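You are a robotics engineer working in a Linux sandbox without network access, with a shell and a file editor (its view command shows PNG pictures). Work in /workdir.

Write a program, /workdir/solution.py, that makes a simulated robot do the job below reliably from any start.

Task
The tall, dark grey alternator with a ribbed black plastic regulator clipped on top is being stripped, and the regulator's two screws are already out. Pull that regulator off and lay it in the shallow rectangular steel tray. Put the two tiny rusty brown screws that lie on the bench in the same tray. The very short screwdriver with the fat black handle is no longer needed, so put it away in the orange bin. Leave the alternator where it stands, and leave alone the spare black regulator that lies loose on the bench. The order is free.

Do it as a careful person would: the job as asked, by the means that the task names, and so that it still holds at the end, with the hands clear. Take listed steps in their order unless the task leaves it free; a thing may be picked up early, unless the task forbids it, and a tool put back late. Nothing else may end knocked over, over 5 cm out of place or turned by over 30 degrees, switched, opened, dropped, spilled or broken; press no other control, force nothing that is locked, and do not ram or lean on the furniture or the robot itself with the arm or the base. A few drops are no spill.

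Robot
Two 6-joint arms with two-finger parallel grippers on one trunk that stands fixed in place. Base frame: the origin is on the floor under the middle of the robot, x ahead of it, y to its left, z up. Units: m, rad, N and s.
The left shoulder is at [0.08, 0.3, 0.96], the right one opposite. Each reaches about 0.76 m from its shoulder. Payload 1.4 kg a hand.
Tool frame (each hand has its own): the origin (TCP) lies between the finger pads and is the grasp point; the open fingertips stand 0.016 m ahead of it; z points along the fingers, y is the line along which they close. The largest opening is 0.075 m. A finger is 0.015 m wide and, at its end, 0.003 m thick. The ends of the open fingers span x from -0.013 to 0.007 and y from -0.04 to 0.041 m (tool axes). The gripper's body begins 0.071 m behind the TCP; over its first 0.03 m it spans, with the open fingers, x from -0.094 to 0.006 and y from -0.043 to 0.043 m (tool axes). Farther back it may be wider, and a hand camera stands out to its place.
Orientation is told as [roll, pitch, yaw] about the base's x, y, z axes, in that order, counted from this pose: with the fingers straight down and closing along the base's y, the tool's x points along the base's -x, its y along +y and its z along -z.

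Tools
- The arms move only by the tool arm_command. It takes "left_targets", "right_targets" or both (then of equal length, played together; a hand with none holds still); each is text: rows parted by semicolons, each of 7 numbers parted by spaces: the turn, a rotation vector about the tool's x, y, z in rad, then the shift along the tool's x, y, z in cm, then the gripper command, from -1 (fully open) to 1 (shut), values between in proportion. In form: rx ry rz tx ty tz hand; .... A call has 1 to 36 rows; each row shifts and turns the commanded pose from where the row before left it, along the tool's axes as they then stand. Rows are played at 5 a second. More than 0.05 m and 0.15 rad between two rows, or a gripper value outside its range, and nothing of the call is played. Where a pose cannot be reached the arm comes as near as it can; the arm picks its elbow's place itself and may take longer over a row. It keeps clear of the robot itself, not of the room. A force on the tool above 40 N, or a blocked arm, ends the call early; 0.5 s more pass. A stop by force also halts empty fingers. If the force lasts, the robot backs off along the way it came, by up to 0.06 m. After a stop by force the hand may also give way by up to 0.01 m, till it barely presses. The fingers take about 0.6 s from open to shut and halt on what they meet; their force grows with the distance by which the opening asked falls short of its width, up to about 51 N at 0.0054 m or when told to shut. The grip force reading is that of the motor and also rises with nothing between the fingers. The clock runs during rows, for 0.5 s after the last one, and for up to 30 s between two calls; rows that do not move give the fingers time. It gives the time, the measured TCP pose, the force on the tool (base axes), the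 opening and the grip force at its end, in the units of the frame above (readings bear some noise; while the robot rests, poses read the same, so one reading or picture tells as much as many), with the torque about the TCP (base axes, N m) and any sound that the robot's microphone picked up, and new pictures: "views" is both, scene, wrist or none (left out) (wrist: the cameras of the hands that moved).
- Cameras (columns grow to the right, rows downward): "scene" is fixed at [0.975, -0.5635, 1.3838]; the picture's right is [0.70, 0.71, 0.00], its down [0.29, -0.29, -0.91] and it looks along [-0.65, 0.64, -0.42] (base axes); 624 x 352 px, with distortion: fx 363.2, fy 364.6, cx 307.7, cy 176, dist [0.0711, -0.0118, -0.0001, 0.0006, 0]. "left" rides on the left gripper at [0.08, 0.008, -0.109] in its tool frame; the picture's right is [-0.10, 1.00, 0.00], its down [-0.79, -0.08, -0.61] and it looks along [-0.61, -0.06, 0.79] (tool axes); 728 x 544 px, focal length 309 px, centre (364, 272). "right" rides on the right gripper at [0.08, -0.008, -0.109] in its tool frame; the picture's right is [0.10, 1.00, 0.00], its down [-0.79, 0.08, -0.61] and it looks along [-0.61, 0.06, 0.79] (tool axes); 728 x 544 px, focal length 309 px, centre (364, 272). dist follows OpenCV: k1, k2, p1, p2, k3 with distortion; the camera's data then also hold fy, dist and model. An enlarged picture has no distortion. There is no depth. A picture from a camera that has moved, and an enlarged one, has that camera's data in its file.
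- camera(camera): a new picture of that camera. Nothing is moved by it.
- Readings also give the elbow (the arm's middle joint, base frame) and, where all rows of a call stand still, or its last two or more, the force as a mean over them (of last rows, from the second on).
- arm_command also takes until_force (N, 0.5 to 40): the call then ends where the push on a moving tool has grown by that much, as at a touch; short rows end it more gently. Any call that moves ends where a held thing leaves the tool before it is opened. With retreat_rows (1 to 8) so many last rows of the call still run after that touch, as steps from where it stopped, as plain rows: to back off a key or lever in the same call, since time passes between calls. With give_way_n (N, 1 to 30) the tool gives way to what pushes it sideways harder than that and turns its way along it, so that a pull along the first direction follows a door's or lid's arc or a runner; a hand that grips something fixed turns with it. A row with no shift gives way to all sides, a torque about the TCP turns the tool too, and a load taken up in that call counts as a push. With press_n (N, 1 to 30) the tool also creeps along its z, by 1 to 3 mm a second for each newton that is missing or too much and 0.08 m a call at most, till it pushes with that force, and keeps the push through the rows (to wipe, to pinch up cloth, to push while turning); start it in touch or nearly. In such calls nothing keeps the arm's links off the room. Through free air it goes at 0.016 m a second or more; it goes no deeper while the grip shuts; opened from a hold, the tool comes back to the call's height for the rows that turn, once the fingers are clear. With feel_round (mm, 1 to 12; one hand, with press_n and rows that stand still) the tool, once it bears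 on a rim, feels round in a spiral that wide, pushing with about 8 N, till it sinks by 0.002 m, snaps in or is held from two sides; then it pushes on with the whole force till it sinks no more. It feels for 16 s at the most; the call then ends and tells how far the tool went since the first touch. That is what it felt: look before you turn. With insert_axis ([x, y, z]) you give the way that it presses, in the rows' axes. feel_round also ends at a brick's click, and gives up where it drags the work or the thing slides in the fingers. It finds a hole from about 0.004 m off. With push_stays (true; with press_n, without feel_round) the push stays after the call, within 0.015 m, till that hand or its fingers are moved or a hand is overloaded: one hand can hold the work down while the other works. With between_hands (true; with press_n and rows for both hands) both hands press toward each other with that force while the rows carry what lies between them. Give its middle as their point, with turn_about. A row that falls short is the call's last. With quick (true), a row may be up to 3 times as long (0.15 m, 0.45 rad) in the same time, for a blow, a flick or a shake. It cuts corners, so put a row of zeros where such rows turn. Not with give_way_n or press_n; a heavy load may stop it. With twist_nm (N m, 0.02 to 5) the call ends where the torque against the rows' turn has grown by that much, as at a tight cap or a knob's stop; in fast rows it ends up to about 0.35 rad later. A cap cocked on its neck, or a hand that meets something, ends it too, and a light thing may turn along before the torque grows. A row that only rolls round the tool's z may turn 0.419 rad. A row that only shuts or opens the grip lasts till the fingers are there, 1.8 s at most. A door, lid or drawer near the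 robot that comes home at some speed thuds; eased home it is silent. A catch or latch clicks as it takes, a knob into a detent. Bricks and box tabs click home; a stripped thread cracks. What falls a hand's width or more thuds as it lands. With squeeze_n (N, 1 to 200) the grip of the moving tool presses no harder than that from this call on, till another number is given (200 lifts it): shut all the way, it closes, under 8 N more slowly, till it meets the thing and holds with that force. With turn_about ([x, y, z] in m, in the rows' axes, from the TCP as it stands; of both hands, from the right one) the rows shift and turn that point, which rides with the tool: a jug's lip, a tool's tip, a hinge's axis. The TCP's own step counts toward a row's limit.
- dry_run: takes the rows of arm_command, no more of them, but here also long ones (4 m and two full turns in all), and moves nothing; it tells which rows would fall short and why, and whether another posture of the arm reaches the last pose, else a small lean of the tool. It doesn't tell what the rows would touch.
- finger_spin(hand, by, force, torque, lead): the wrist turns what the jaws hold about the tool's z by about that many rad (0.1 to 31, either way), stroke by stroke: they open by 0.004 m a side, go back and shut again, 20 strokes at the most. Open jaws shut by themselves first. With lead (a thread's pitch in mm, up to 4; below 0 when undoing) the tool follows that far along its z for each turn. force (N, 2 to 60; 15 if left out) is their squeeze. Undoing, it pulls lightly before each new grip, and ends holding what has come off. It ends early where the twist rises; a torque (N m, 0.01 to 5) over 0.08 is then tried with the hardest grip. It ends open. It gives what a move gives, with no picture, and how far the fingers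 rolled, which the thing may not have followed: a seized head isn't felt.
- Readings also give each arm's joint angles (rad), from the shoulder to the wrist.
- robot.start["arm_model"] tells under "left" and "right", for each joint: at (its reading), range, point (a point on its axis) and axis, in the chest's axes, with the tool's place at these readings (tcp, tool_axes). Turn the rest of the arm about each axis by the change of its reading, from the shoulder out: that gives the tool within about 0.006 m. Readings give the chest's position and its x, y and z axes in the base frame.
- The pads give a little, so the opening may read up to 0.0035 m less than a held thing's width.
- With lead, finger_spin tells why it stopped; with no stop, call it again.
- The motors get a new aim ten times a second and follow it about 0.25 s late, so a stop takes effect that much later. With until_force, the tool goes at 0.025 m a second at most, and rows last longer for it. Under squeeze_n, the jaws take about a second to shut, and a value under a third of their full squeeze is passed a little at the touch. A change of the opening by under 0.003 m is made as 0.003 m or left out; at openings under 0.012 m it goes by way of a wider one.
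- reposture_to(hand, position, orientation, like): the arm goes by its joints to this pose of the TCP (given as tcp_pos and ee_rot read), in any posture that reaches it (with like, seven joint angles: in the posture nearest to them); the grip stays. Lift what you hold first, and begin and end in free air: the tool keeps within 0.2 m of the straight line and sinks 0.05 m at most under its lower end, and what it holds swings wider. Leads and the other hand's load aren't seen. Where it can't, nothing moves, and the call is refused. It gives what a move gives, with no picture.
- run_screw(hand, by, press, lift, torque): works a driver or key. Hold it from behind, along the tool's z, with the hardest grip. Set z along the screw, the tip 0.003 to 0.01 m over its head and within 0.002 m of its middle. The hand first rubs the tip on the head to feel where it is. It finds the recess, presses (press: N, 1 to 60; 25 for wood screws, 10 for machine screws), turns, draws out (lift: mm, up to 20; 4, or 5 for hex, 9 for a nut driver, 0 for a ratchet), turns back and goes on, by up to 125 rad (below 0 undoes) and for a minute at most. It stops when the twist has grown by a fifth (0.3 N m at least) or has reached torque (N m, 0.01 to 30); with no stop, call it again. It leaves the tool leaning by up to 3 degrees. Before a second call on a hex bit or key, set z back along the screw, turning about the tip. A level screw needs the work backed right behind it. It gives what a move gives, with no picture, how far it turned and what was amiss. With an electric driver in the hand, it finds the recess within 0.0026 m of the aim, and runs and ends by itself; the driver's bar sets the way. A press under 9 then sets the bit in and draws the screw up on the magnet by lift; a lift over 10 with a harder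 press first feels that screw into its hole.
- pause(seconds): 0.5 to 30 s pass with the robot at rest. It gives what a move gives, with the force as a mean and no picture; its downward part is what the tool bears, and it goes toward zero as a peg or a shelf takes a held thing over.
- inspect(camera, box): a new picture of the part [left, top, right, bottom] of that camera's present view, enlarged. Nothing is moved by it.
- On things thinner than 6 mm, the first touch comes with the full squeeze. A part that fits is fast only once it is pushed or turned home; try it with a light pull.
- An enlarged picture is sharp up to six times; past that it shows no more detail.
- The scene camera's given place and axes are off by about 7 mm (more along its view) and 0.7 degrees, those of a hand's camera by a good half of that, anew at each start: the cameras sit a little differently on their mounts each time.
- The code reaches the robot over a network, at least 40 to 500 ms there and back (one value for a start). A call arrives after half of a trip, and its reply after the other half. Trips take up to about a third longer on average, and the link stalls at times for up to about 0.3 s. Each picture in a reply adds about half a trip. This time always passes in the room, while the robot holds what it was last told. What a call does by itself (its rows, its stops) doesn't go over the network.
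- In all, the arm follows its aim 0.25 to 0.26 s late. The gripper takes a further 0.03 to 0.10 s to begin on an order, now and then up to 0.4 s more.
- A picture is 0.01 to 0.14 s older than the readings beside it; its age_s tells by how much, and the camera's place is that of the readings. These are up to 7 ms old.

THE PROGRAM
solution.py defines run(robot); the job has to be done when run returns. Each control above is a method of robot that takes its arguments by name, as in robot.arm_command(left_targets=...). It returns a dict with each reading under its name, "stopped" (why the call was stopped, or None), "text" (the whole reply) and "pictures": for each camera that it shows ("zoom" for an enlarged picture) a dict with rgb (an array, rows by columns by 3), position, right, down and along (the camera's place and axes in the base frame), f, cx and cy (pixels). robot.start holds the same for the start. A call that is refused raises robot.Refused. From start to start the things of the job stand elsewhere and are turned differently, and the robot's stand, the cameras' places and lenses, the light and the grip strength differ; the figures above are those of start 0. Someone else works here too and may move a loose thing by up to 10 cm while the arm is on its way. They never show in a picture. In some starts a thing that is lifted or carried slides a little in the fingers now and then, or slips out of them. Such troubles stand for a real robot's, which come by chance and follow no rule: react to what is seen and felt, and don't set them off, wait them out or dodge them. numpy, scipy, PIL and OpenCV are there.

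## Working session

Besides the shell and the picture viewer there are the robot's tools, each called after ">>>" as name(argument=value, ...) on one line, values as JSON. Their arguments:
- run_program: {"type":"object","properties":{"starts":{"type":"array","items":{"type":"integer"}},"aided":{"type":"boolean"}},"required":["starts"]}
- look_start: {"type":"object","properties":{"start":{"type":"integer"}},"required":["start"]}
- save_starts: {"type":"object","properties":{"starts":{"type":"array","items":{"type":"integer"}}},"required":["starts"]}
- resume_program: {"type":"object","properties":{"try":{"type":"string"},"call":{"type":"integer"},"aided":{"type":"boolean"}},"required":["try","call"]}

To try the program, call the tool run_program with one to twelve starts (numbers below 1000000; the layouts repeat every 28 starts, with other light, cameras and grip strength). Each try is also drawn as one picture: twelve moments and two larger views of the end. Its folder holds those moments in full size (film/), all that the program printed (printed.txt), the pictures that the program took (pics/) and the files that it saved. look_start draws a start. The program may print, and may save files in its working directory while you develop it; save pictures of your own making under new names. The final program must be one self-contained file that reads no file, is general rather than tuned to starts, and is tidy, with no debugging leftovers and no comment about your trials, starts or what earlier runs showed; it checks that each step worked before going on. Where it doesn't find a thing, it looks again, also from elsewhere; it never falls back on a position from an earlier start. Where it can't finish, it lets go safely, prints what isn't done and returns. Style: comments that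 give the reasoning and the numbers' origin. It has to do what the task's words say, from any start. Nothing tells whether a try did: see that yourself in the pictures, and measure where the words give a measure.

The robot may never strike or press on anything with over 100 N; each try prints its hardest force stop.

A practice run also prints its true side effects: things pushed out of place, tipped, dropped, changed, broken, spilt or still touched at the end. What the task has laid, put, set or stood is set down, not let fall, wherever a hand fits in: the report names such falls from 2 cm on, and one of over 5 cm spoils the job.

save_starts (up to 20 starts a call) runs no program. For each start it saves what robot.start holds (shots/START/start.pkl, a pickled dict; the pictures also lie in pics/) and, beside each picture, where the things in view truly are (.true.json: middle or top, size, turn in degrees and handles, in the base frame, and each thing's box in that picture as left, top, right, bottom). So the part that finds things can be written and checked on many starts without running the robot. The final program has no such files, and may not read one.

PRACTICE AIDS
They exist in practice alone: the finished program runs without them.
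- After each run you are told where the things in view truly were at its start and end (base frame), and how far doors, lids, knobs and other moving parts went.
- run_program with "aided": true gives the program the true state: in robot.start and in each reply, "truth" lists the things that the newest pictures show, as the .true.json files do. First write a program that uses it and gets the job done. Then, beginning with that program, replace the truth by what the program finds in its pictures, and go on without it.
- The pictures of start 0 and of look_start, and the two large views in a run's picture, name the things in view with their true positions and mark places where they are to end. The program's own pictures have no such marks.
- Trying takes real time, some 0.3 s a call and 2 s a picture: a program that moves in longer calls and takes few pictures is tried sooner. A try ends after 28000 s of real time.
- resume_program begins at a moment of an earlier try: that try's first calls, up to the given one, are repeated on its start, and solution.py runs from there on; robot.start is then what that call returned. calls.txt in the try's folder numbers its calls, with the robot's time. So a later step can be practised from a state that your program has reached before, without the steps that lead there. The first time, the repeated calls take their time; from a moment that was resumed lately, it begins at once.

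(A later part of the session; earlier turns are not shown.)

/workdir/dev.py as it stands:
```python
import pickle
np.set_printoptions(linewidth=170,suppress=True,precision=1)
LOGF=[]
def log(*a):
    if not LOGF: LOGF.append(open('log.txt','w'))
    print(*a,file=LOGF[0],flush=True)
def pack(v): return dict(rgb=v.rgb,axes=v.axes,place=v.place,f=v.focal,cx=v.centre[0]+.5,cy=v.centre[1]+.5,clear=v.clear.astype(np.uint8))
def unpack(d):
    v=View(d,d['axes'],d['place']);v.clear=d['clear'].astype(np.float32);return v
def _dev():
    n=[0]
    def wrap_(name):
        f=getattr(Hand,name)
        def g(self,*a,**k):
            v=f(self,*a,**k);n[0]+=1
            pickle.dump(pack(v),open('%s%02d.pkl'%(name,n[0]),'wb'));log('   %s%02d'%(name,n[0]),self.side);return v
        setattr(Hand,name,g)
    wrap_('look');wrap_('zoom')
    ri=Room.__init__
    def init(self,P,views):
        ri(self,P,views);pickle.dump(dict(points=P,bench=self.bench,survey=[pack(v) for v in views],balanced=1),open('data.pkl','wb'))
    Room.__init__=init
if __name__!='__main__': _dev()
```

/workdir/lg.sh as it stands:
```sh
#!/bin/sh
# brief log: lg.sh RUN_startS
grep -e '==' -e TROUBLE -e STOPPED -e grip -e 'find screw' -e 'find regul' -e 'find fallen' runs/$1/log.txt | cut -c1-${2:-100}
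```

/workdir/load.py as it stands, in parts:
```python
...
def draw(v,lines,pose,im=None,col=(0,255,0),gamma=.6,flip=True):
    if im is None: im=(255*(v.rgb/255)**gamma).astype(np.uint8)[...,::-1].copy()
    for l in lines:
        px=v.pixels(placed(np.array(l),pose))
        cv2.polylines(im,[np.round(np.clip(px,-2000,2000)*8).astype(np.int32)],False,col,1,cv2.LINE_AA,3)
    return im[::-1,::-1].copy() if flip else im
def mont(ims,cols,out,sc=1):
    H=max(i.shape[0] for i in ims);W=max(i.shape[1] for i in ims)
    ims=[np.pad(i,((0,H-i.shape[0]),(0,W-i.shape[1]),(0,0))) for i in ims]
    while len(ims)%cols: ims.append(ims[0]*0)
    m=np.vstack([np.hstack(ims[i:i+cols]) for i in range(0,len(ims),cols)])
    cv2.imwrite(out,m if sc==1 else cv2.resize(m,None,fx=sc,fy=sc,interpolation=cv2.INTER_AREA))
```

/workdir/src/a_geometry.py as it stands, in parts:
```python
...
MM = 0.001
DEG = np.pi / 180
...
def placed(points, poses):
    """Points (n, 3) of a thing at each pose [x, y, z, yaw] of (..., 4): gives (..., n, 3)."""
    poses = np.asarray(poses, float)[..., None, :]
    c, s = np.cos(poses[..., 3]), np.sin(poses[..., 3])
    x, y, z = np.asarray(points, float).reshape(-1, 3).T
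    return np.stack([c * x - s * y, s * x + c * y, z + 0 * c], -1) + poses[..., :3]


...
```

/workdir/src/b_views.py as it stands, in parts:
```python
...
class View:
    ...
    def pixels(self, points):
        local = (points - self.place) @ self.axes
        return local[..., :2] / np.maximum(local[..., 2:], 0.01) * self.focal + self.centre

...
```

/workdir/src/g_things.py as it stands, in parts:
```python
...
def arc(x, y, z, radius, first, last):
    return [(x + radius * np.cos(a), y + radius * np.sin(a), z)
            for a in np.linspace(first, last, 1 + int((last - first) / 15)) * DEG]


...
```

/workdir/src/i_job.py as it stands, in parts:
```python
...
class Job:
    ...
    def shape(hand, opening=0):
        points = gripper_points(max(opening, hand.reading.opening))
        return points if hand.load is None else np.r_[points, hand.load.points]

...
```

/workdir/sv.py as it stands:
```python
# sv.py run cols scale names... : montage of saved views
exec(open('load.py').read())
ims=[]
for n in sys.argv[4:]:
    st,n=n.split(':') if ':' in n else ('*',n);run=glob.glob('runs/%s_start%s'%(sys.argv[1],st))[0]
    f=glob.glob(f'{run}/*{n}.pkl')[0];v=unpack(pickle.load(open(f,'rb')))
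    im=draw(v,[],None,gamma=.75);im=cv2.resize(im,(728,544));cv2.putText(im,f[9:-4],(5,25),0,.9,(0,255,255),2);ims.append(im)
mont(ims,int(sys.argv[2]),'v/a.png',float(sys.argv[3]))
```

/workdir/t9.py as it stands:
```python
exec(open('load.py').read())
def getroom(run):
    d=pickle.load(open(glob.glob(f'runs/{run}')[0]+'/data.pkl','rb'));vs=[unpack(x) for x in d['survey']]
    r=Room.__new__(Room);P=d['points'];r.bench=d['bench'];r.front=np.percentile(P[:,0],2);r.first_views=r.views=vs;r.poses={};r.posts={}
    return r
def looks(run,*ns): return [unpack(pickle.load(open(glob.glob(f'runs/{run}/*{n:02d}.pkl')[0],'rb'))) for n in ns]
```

>>> run_program(starts=[4,7,13])

```text
start 4: the program ran to its end; ended at 1049 s after 542 calls; force stops 0; side effects: none; picture: runs/016_start4/film.png
truly, at the start (base frame, m): worn regulator middle [0.498, -0.014, 1.022], turned -78.0 degrees; regulator screw middle [0.403, -0.118, 0.886], turned -170.0 degrees; steel parts tray middle [0.51, -0.175, 0.891], turned 0.0 degrees; stubby screwdriver middle [0.545, 0.187, 0.896], turned -90.0 degrees; orange parts bin middle [0.49, -0.3, 0.915], turned 0.0 degrees; red tool tin middle [0.471, 0.363, 0.892], turned -19.0 degrees; red test lead middle [0.401, 0.135, 0.831]; red tin lid middle [0.491, 0.419, 0.892], turned to 180.0 degrees (shut 0.0, open 180.0); black test lead middle [0.401, 0.104, 0.806]; red test probe middle [0.434, 0.101, 0.885], turned -22.0 degrees; cross-peen hammer middle [0.46, -0.585, 0.894], turned -102.0 degrees; multimeter dial middle [0.553, 0.262, 0.915], turned to 0.0 degrees (shut -100.0, open 100.0); digital multimeter middle [0.562, 0.263, 0.901], turned -86.0 degrees; small bench drawer middle [0.544, -0.275, 0.753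], slid to 0.0 (shut 0.0, open 0.32); black test probe middle [0.469, 0.039, 0.885], turned -26.0 degrees; short brown hose middle [0.591, 0.437, 0.886]
truly, at the end (base frame, m): worn regulator middle [0.529, -0.178, 0.898], turned -90.0 degrees; steel parts tray top [0.51, -0.175, 0.883], turned 0.0 degrees; regulator screw middle [0.461, -0.189, 0.89], turned 171.0 degrees; steel parts tray middle [0.51, -0.175, 0.891], turned 0.0 degrees; regulator screw middle [0.462, -0.157, 0.89], turned -38.0 degrees; stubby screwdriver middle [0.467, -0.303, 0.899], turned -89.0 degrees; orange parts bin middle [0.49, -0.3, 0.915], turned 0.0 degrees; red tool tin middle [0.471, 0.363, 0.892], turned -19.0 degrees; red tin lid middle [0.491, 0.419, 0.892], turned to 180.0 degrees (shut 0.0, open 180.0); multimeter dial middle [0.553, 0.262, 0.915], turned to 0.0 degrees (shut -100.0, open 100.0); cross-peen hammer middle [0.46, -0.585, 0.894], turned -102.0 degrees; digital multimeter middle [0.562, 0.263, 0.901], turned -86.0 degrees; red test probe middle [0.434, 0.101, 0.885], turned -22.0 degrees; wrench socket middle [0.637, 0.213, 1.07], turned to 0.0 degrees (shut 0.0, open 360.0); red test lead middle [0.401, 0.135, 0.831]; red spray button middle [0.627, 0.434, 1.079], slid to -0.0 (shut 0.0, open 0.002)
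truly, parts that move: red tin lid turns from 0 (shut) to 180 (open) degrees: 180 at the start, 180 to 180 on the way, 180 at the end; multimeter dial turns from -100 (shut) to 100 (open) degrees: 0 at the start, 0 to 0 on the way, 0 at the end; small bench drawer slides from 0 (shut) to 320 (open) mm: 0 at the start, 0 to 0 on the way, 0 at the end; wrench socket turns from 0 (shut) to 360 (open) degrees: 0 at the start, 0 to 0 on the way, 0 at the end; yellow hold button slides from 0 (shut) to 2 (open) mm: -0 at the start, -0 to -0 on the way, -0 at the end; wrench direction switch slides from -3 (shut) to 3 (open) mm: -3 at the start, -3 to -3 on the way, -3 at the end; wrench trigger slides from 0 (shut) to 7 (open) mm: -0 at the start, -0 to -0 on the way, -0 at the end; red spray button slides from 0 (shut) to 2 (open) mm: -0 at the start, -0 to -0 on the way, -0 at the end

start 7: the program ran to its end; ended at 967 s after 486 calls; force stops 0; side effects: stubby screwdriver was dropped, not set down; stubby screwdriver was let fall 8 cm into its place; picture: runs/016_start7/film.png
truly, at the start (base frame, m): worn regulator middle [0.598, 0.086, 1.022], turned -78.0 degrees; steel parts tray top [0.61, -0.075, 0.883], turned 0.0 degrees; regulator screw middle [0.502, -0.087, 0.886], turned 152.0 degrees; steel parts tray middle [0.61, -0.075, 0.891], turned 0.0 degrees; regulator screw middle [0.502, -0.119, 0.886], turned -132.0 degrees; stubby screwdriver middle [0.645, 0.287, 0.896], turned -90.0 degrees; orange parts bin middle [0.59, -0.2, 0.915], turned 0.0 degrees; red test lead middle [0.501, 0.235, 0.831]; black test lead middle [0.501, 0.204, 0.806]; cross-peen hammer middle [0.56, -0.485, 0.894], turned -102.0 degrees; cross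 bit middle [0.563, 0.46, 0.89], turned -103.0 degrees; black test probe middle [0.569, 0.139, 0.885], turned -26.0 degrees; red tool tin middle [0.571, 0.463, 0.892], turned -19.0 degrees; cross bit middle [0.563, 0.474, 0.89], turned -105.0 degrees; flat bit middle [0.601, 0.457, 0.89], turned -117.0 degrees; multimeter dial middle [0.653, 0.362, 0.915], turned to 0.0 degrees (shut -100.0, open 100.0)
truly, at the end (base frame, m): worn regulator middle [0.655, -0.086, 0.898], turned -88.0 degrees; steel parts tray top [0.639, -0.086, 0.883], turned 1.0 degrees; regulator screw middle [0.586, -0.063, 0.89], turned 146.0 degrees; steel parts tray middle [0.639, -0.086, 0.891], turned 1.0 degrees; stubby screwdriver middle [0.547, -0.214, 0.9], turned 49.0 degrees; orange parts bin middle [0.588, -0.2, 0.915], turned 0.0 degrees; red test probe middle [0.534, 0.201, 0.885], turned -22.0 degrees; red test lead middle [0.501, 0.235, 0.831]; cross-peen hammer middle [0.56, -0.485, 0.894], turned -102.0 degrees; cross bit middle [0.563, 0.46, 0.89], turned -103.0 degrees; black test lead middle [0.501, 0.204, 0.806]; red tool tin middle [0.571, 0.463, 0.892], turned -19.0 degrees; cross bit middle [0.563, 0.474, 0.89], turned -105.0 degrees; black test probe middle [0.569, 0.139, 0.885], turned -26.0 degrees; flat bit middle [0.602, 0.446, 0.89], turned -113.0 degrees; multimeter dial middle [0.653, 0.362, 0.915], turned to 0.0 degrees (shut -100.0, open 100.0)
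truly, parts that move: multimeter dial turns from -100 (shut) to 100 (open) degrees: 0 at the start, 0 to 0 on the way, 0 at the end; small bench drawer slides from 0 (shut) to 320 (open) mm: 0 at the start, 0 to 0 on the way, 0 at the end; wrench socket turns from 0 (shut) to 360 (open) degrees: 0 at the start, 0 to 0 on the way, 0 at the end; wrench direction switch slides from -3 (shut) to 3 (open) mm: -3 at the start, -3 to -3 on the way, -3 at the end; red tin lid turns from 0 (shut) to 180 (open) degrees: 180 at the start, 180 to 180 on the way, 180 at the end; yellow hold button slides from 0 (shut) to 2 (open) mm: -0 at the start, -0 to -0 on the way, -0 at the end; battery release button slides from 0 (shut) to 2 (open) mm: -0 at the start, -0 to -0 on the way, -0 at the end; wrench trigger slides from 0 (shut) to 7 (open) mm: -0 at the start, -0 to -0 on the way, -0 at the end
Not done: the screwdriver into the orange bin: the screwdriver was not found.

start 13: the program ran to its end; ended at 354 s after 210 calls; force stops 0; side effects: none; picture: runs/016_start13/film.png
truly, at the start (base frame, m): worn regulator middle [0.548, 0.086, 1.022], turned -78.0 degrees; regulator screw middle [0.451, -0.008, 0.886], turned -179.0 degrees; steel parts tray middle [0.56, -0.075, 0.891], turned 0.0 degrees; regulator screw middle [0.457, -0.11, 0.886], turned 160.0 degrees; stubby screwdriver middle [0.595, 0.287, 0.896], turned -90.0 degrees; orange parts bin middle [0.54, -0.2, 0.915], turned 0.0 degrees; red test lead middle [0.451, 0.235, 0.831]; red test probe middle [0.484, 0.201, 0.885], turned -22.0 degrees; black test lead middle [0.451, 0.204, 0.806]; cross bit middle [0.513, 0.46, 0.89], turned -103.0 degrees; black test probe middle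 [0.519, 0.139, 0.885], turned -26.0 degrees; red tool tin middle [0.521, 0.463, 0.892], turned -19.0 degrees; cross bit middle [0.513, 0.474, 0.89], turned -105.0 degrees; multimeter dial middle [0.603, 0.362, 0.915], turned to 0.0 degrees (shut -100.0, open 100.0); flat bit middle [0.551, 0.457, 0.89], turned -117.0 degrees; digital multimeter middle [0.612, 0.363, 0.901], turned -86.0 degrees
truly, at the end (base frame, m): worn regulator middle [0.58, -0.074, 0.898], turned -91.0 degrees; steel parts tray top [0.56, -0.075, 0.883], turned 0.0 degrees; regulator screw middle [0.509, -0.088, 0.89], turned 145.0 degrees; steel parts tray middle [0.56, -0.075, 0.891], turned 0.0 degrees; regulator screw middle [0.514, -0.058, 0.89], turned -177.0 degrees; stubby screwdriver middle [0.524, -0.201, 0.899], turned -91.0 degrees; orange parts bin middle [0.54, -0.2, 0.915], turned 0.0 degrees; red test probe middle [0.484, 0.201, 0.885], turned -22.0 degrees; cross-peen hammer middle [0.51, -0.485, 0.894], turned -102.0 degrees; red test lead middle [0.451, 0.235, 0.831]; red tool tin middle [0.521, 0.463, 0.892], turned -19.0 degrees; black test probe middle [0.519, 0.139, 0.885], turned -26.0 degrees; black test lead middle [0.451, 0.204, 0.806]; multimeter dial middle [0.603, 0.362, 0.915], turned to 0.0 degrees (shut -100.0, open 100.0); digital multimeter middle [0.612, 0.363, 0.901], turned -86.0 degrees; dirty alternator middle [0.575, 0.092, 0.956], turned -78.0 degrees
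truly, parts that move: multimeter dial turns from -100 (shut) to 100 (open) degrees: 0 at the start, 0 to 0 on the way, 0 at the end; wrench socket turns from 0 (shut) to 360 (open) degrees: 0 at the start, 0 to 0 on the way, 0 at the end; wrench direction switch slides from -3 (shut) to 3 (open) mm: -3 at the start, -3 to -3 on the way, -3 at the end; wrench trigger slides from 0 (shut) to 7 (open) mm: -0 at the start, -0 to -0 on the way, -0 at the end; small bench drawer slides from 0 (shut) to 320 (open) mm: 0 at the start, 0 to 0 on the way, 0 at the end; red tin lid turns from 0 (shut) to 180 (open) degrees: 180 at the start, 180 to 180 on the way, 180 at the end; yellow hold button slides from 0 (shut) to 2 (open) mm: -0 at the start, -0 to -0 on the way, -0 at the end; battery release button slides from 0 (shut) to 2 (open) mm: -0 at the start, -0 to -0 on the way, -0 at the end
```

```bash
cd /workdir; ./lg.sh 016_start4 90 | head -50; echo; ./lg.sh 016_start7 90 | sed -n '/== screwdriver/,$p' | head -32
```

```text
  find regulator on the alternator 14 0.23 [ 484  -15 1021] 13 | 0.08 [ 499  585 1014] 37 
  find screwdriver 14 0.65 [526 187 897] 0 | 0.03 [522 342 897] -18 | 0.01 [616  48 897] 8
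  find screw 14 0.72 [ 402 -116  889] 0 | 0.56 [ 400 -183  889] 0 | 0.25 [ 501 -446  889] 
  find screw 14 0.56 [ 400 -183  889] 0 | 0.25 [ 501 -446  889] 0 | 0.23 [ 482 -438  889] 
== screw
  find screw 3 0.96 [ 401 -116  889] 0 | 0.09 [ 494 -125  889] 0 | 0.07 [ 398 -247  889] 0
  find screw 1 1.23 [ 404 -115  889] 0 | 0.02 [ 457 -165  889] 0 | 0.02 [ 457 -144  889] 0
  grip 8.5 [-0.9  0.2  3.8]
== screw
  find screw 3 0.14 [ 462 -189  889] -0 | 0.08 [ 400 -252  889] -0 | 0.07 [ 546 -128  889]
  find screw 14 0.72 [ 461 -187  889] -0 | 0.35 [ 499 -444  889] -0 | 0.23 [480 352 889] -
  find screw 3 0.23 [ 461 -188  889] -0 | 0.09 [ 550 -126  889] -0 | 0.08 [383 -49 889] -0
  find screw 3 0.28 [ 486 -440  889] -0 | 0.10 [ 448 -434  889] -0 | 0.06 [ 424 -355  889]
  find screw 3 0.29 [ 462 -188  889] -0 | 0.25 [ 551 -125  889] -0 | 0.08 [544 -62 889] -0
  find screw 3 0.43 [ 461 -187  889] -0 | 0.30 [ 497 -444  889] -0 | 0.26 [ 482 -438  889]
  find screw 3 0.32 [ 460 -187  889] -0 | 0.13 [ 709 -253  889] -0 | 0.13 [ 617 -235  889]
  find screw 3 0.20 [635   8 889] -0 | 0.16 [656 -43 889] -0 | 0.16 [565  51 889] -0
TROUBLE the screw was not found
== screw
  find screw 3 0.19 [ 460 -187  889] 0 | 0.10 [ 542 -126  889] 0 | 0.08 [ 620 -236  889] 0
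  find screw 14 0.67 [ 461 -187  889] 0 | 0.33 [ 500 -444  889] 0 | 0.27 [480 352 889] 0
  find screw 3 0.22 [ 461 -188  889] -0 | 0.09 [ 549 -126  889] -0 | 0.07 [ 400 -249  889]
  find screw 3 0.20 [ 485 -440  889] -0 | 0.10 [ 446 -433  889] -0 | 0.08 [ 567 -406  889]
  find screw 3 0.28 [ 461 -189  889] -0 | 0.23 [ 547 -125  889] -0 | 0.13 [ 616 -237  889]
  find screw 3 0.41 [ 462 -185  889] -0 | 0.33 [ 482 -437  889] -0 | 0.30 [ 498 -444  889]
  find screw 3 0.35 [ 460 -187  889] -0 | 0.20 [ 616 -235  889] -0 | 0.14 [ 551 -124  889]
  find screw 3 0.20 [588 -36 889] -0 | 0.18 [651 -10 889] -0 | 0.12 [656   8 889] -0
TROUBLE the screw was not found
== screw
  find screw 3 1.04 [ 399 -182  889] 0 | 0.10 [ 451 -125  889] 0 | 0.09 [ 398 -250  889] 0
  find screw 1 1.20 [ 402 -182  889] 0 | 0.29 [ 417 -240  889] 0 | 0.14 [ 479 -234  889] 0
  grip 8.8 [0.4 1.3 2.8]
== screw
  find screw 3 0.42 [ 462 -156  889] 0 | 0.08 [ 605 -260  889] 0 | 0.07 [ 552 -222  889] 0
  find screw 14 0.72 [ 463 -156  889] 0 | 0.24 [ 483 -437  889] 0 | 0.23 [ 498 -446  889] 
  find screw 3 0.40 [ 463 -155  889] 0 | 0.07 [ 554 -223  889] 0 | 0.04 [381 -24 889] 0
  find screw 3 0.27 [ 462 -154  889] 0 | 0.10 [ 617 -248  889] 0 | 0.10 [ 552 -126  889] 0
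  find screw 3 0.54 [ 462 -153  889] 0 | 0.31 [ 484 -436  889] 0 | 0.30 [ 497 -443  889] 0
  find screw 3 0.42 [ 461 -154  889] 0 | 0.13 [ 619 -235  889] 0 | 0.11 [ 706 -253  889] 0
  find screw 3 0.24 [591 -36 889] 0 | 0.22 [646  -7 889] 0 | 0.15 [636 104 889] 0
TROUBLE the screw was not found
== screw
  find screw 3 0.29 [ 463 -156  889] 0 | 0.07 [382 -48 889] 0 | 0.06 [ 553 -222  889] 0
  find screw 14 0.71 [ 463 -156  889] 0 | 0.24 [ 501 -447  889] 0 | 0.24 [ 484 -437  889] 
  find screw 3 0.44 [ 463 -155  889] 0 | 0.10 [ 617 -241  889] 0 | 0.06 [ 553 -223  889] 0
  find screw 3 0.36 [ 462 -155  889] 0 | 0.16 [ 616 -235  889] 0 | 0.14 [ 551 -126  889] 0
  find screw 3 0.49 [ 463 -153  889] 0 | 0.35 [ 498 -444  889] 0 | 0.29 [ 483 -437  889] 0
  find screw 3 0.35 [ 461 -154  889] 0 | 0.26 [ 618 -238  889] 0 | 0.10 [ 708 -255  889] 0
  find screw 3 0.21 [591 -37 889] 0 | 0.16 [641   7 889] 0 | 0.14 [656 -12 889] 0
TROUBLE the screw was not found

== screwdriver
  find screwdriver 3 1.03 [626 290 895] 1 | 1.03 [626 290 895] 0 | 0.28 [625 334 895] -4
  find screwdriver 1 1.19 [623 291 895] 0 | 1.19 [623 291 895] 0 | 0.28 [624 338 895] -5
  grip 25.9 [-4.2 -0.7 -0.2]
== screwdriver
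  find screwdriver 3 0.95 [513  -2 895] 9 | 0.95 [514  -2 895] 9 | 0.21 [608  48 895] -3
  find screwdriver 1 0.86 [510  -4 895] 9 | 0.83 [511  -3 895] 10 | 0.14 [548 -64 895] -61
  grip 25.9 [-5.5 -3.4  0.4]
STOPPED stopped in row 11 (right hand): the held thing left the tool; the commanded pose i
TROUBLE the screwdriver slipped out of the fingers
== screwdriver
  find screwdriver 3 0.16 [544 -86 895] -85 | 0.14 [648 -50 895] -5 | 0.12 [566 -59 895] 3
  find screwdriver 14 0.27 [626 336 895] -8 | 0.22 [531 492 895] -22 | 0.21 [ 557 -403  89
  find screwdriver 3 0.26 [745 223 895] 22 | 0.15 [663 225 895] -67 | 0.14 [625 333 895] -
  find screwdriver 3 0.16 [610 -52 895] 1 | 0.11 [ 542 -154  895] -1 | 0.10 [ 545 -103  89
  find screwdriver 3 0.20 [ 651 -324  895] 50 | 0.17 [546 -95 895] 91 | 0.17 [ 564 -323  8
  find screwdriver 3 0.14 [ 557 -146  895] -7 | 0.12 [599  41 895] 3 | 0.06 [560 -51 895] 
  find screwdriver 3 0.36 [662 222 895] -60 | 0.26 [673 336 895] 8 | 0.23 [622 337 895] -5
TROUBLE the screwdriver was not found
== screwdriver
  find screwdriver 3 0.16 [ 673 -150  895] 30 | 0.16 [544 -88 895] 91 | 0.14 [648 -50 895]
  find screwdriver 14 0.28 [627 336 895] -10 | 0.26 [658 219 895] -80 | 0.20 [533 493 895]
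  find screwdriver 3 0.23 [745 223 895] 22 | 0.15 [663 225 895] -67 | 0.11 [597 359 895] -
  find screwdriver 3 0.33 [622 337 895] -8 | 0.24 [659 223 895] -82 | 0.24 [662 225 895] -
  find screwdriver 3 0.15 [610 -51 895] 1 | 0.14 [609  48 895] 0 | 0.11 [ 577 -127  895] -
  find screwdriver 3 0.17 [ 645 -313  895] 90 | 0.16 [545 -97 895] 90 | 0.15 [ 565 -323  8
  find screwdriver 3 0.13 [598  39 895] 2 | 0.13 [ 558 -148  895] 5 | 0.07 [600 -29 895] -
  find screwdriver 3 0.30 [672 333 895] 13 | 0.26 [622 337 895] -7 | 0.21 [709 203 895] 21
TROUBLE the screwdriver was not found
== regulator
  find regulator on the alternator 3 0.33 [ 581   86 1020] 11 | 0.33 [ 581   86 1020] 11 |
  find regulator on the alternator 1 0.35 [ 577   85 1022] 12 | 0.15 [ 616  100 1020] -0 |
```

```bash
cd /workdir && grep -n -B8 -A14 "STOPPED" runs/016_start7/log.txt | grep -v -e stance -e 'find steel' | cut -c1-260; grep -n -e "look" runs/016_start4/log.txt | sed -n 6,9p; grep -n -A12 "step right.*-2[0-9][0-9]\..* " runs/016_start7/log.txt | grep look | head -30 | tr '\n' ' '
```

```text
259-   sideways 0.9
260-   creep [  6.2   0.  -10.4] [ 1.6  0.2 -3.3] [-4.8 -3.3 -0.1]
261-   creep [ 1.8  0.9 -3. ] [ 2.4  1.  -1.9] [-6.4 -4.  -1.3]
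262-   creep [-0.5 -0.6  0.5] [ 1.6  0.3 -1.1] [-6.3 -4.2 -1.9]
263-  grip 25.9 [-5.5 -3.4  0.4]
264-   lift [-0.9 -0.7 -5.4] 25.9 [-4.8 -3.4 -3.1]
266-  route 64 2
267:STOPPED stopped in row 11 (right hand): the held thing left the tool; the commanded pose is now the measured one 377.1
268-   step right [ 562.9 -152.3  987.2    1.6   27.9] [2.  3.1 5.6] 0.0 [2.5 0.3 1.5]
269-TROUBLE the screwdriver slipped out of the fingers
270-== screwdriver
272-   step right [ 513.8 -139.3  994.7  -13.3   25. ] [ 0.7 -2.2 -5.6] 0.0 [10.6  4.3  4.3]
273-   look39 right
275-   step right [ 514.5 -163.3  994.7   16.7   25. ] [-1.6  1.8 -6.6] 0.0 [10.2  5.6  4.2]
276-   look40 right
278-   step right [ 527.1 -183.8  994.7   46.7   25. ] [-1.2  0.9  1.8] 0.0 [-11.9  -1.8  -5.9]
279-   look41 right
281-  find orange bin 3 0.65 [ 584 -198  947] 0 | 0.65 [ 584 -198  947] 0 | 0.23 [ 620 -198  947] 0
53:   look07 right
56:   look08 right
59:   look09 right
67:   look10 right
191-   look30 left 194-   look31 left 197-   look32 left 287-   look42 left 290-   look43 left 293-   look44 left 313-   look49 right 316-   look50 right 322-   look51 right 325-   look52 right 334-   look54 left 337-   look55 left 340-   look56 left 361-   look60 left 364-   look61 left 367-   look62 left 397-   look70 right 400-   look71 right 406-   look72 right 409-   look73 right 418-   look75 left 421-   look76 left 424-   look77 left 532-   look96 left 535-   look97 left 538-   look98 left 568-   look106 right 571-   look107 right 577-   look108 right 580-   look109 right 
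```

```bash
cd /workdir && python3 sv.py 016 3 0.7 4:07 4:08 4:09 7:40 7:49 7:50
```

```text
(no output)
```

View /workdir/v/a.png

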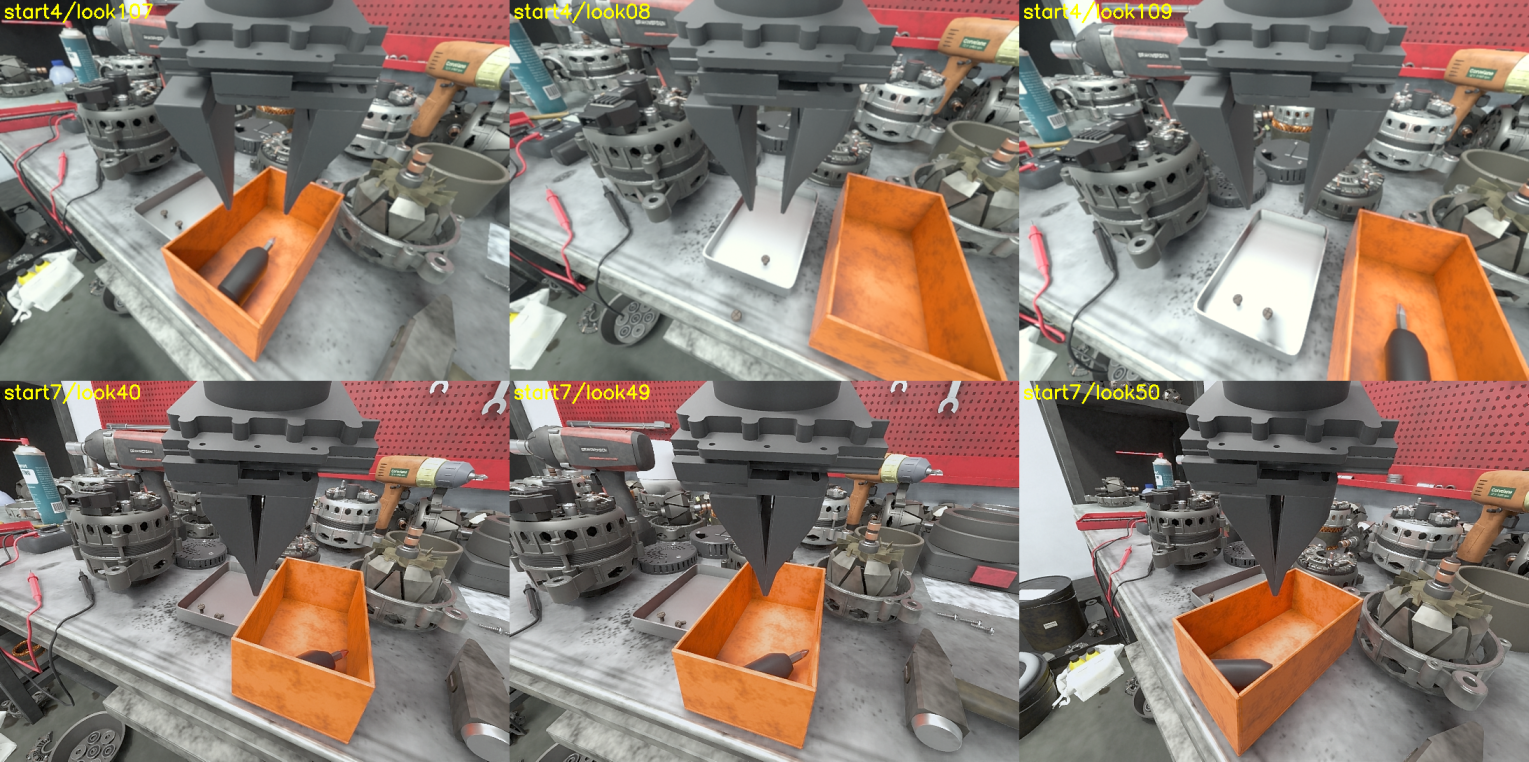

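```bash
cd /workdir && sed -i "s#glob.glob(f'{run}/\*{n}.pkl')\[0\]#glob.glob(f'{run}/[lz]oo[km]{n}.pkl')[0]#" sv.py && sed -i "s#runs/{run}/\*{n:02d}.pkl#runs/{run}/[lz]oo[km]{n:02d}.pkl#" t9.py; cat > t10.py <<'E'
exec(open('t9.py').read())
pose=np.array([.479,.0285,.8837,12.2*DEG]);ims=[]
r=getroom('014_start2')
for v in looks('014_start2',1,3,26,33,34,21)+[r.views[13],r.views[6]]:
    im=draw(v,[np.array(arc(44.5,0,z,67,0,360))*MM for z in (40,80,125)],pose,gamma=.7,flip=False)
    for a in range(0,360,90): im=draw(v,[np.array([(44.5+70*np.cos((a+25)*DEG),70*np.sin((a+25)*DEG),z) for z in (45,105)])*MM],pose,im,col=(0,0,255),flip=False)
    px=v.pixels(placed(np.array(arc(44.5,0,20,90,0,360)+arc(44.5,0,150,80,0,360))*MM,pose));lo=np.clip(px.min(0),0,None).astype(int);hi=px.max(0).astype(int)
    c=im[lo[1]:hi[1],lo[0]:hi[0]][::-1,::-1];s=min(400/c.shape[1],420/c.shape[0]);ims.append(cv2.resize(c,None,fx=s,fy=s))
mont(ims,4,'v/a.png')
E
python3 t10.py
```

```text
(no output)
```

View /workdir/v/a.png

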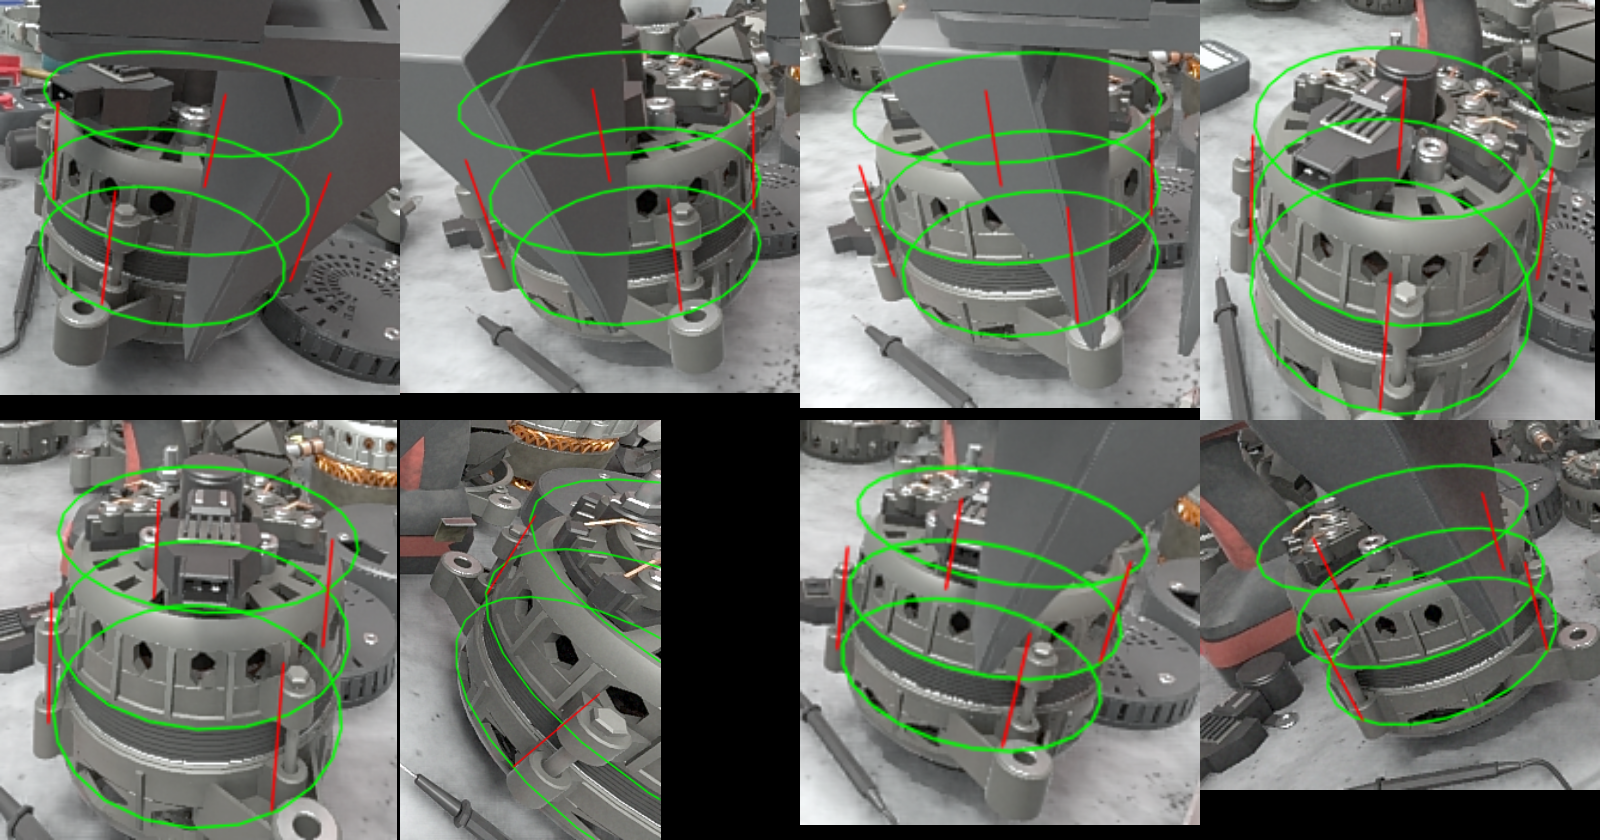

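```bash
cd /workdir && wc -l src/*.py dev.py && cat build.sh && ls
```

```text
  148 src/a_geometry.py
   82 src/b_views.py
  187 src/c_hand.py
   98 src/d_calibration.py
   23 src/e_survey.py
   54 src/f_charts.py
  354 src/g_things.py
  159 src/h_room.py
  412 src/i_job.py
   23 dev.py
 1540 total
#!/bin/sh
# dev build: src + dev helpers + extra files
cat src/*.py dev.py "$@" > solution.py
ba.py
ba0.pkl
ba1.pkl
ba2.py
ba3.py
build.sh
dev.py
dry.py
e1.py
e2.py
exp_drop.py
explore_lib.py
fing.py
fing2.py
fitsag.py
kin.py
lg.sh
load.py
m1.py
m2.py
m3.py
m4.py
m5.py
m6.py
m7.py
m8.py
mont.py
mt.py
old
pics
plan.txt
reach.py
runs
shots
solution.py
src
start0
sv.py
t1.py
t10.py
t11.py
t12.py
t13.py
t2.py
t3.py
t4.py
t5.py
t6.py
t7.py
t8.py
t9.py
tab.py
tcal.py
tj.py
v
```

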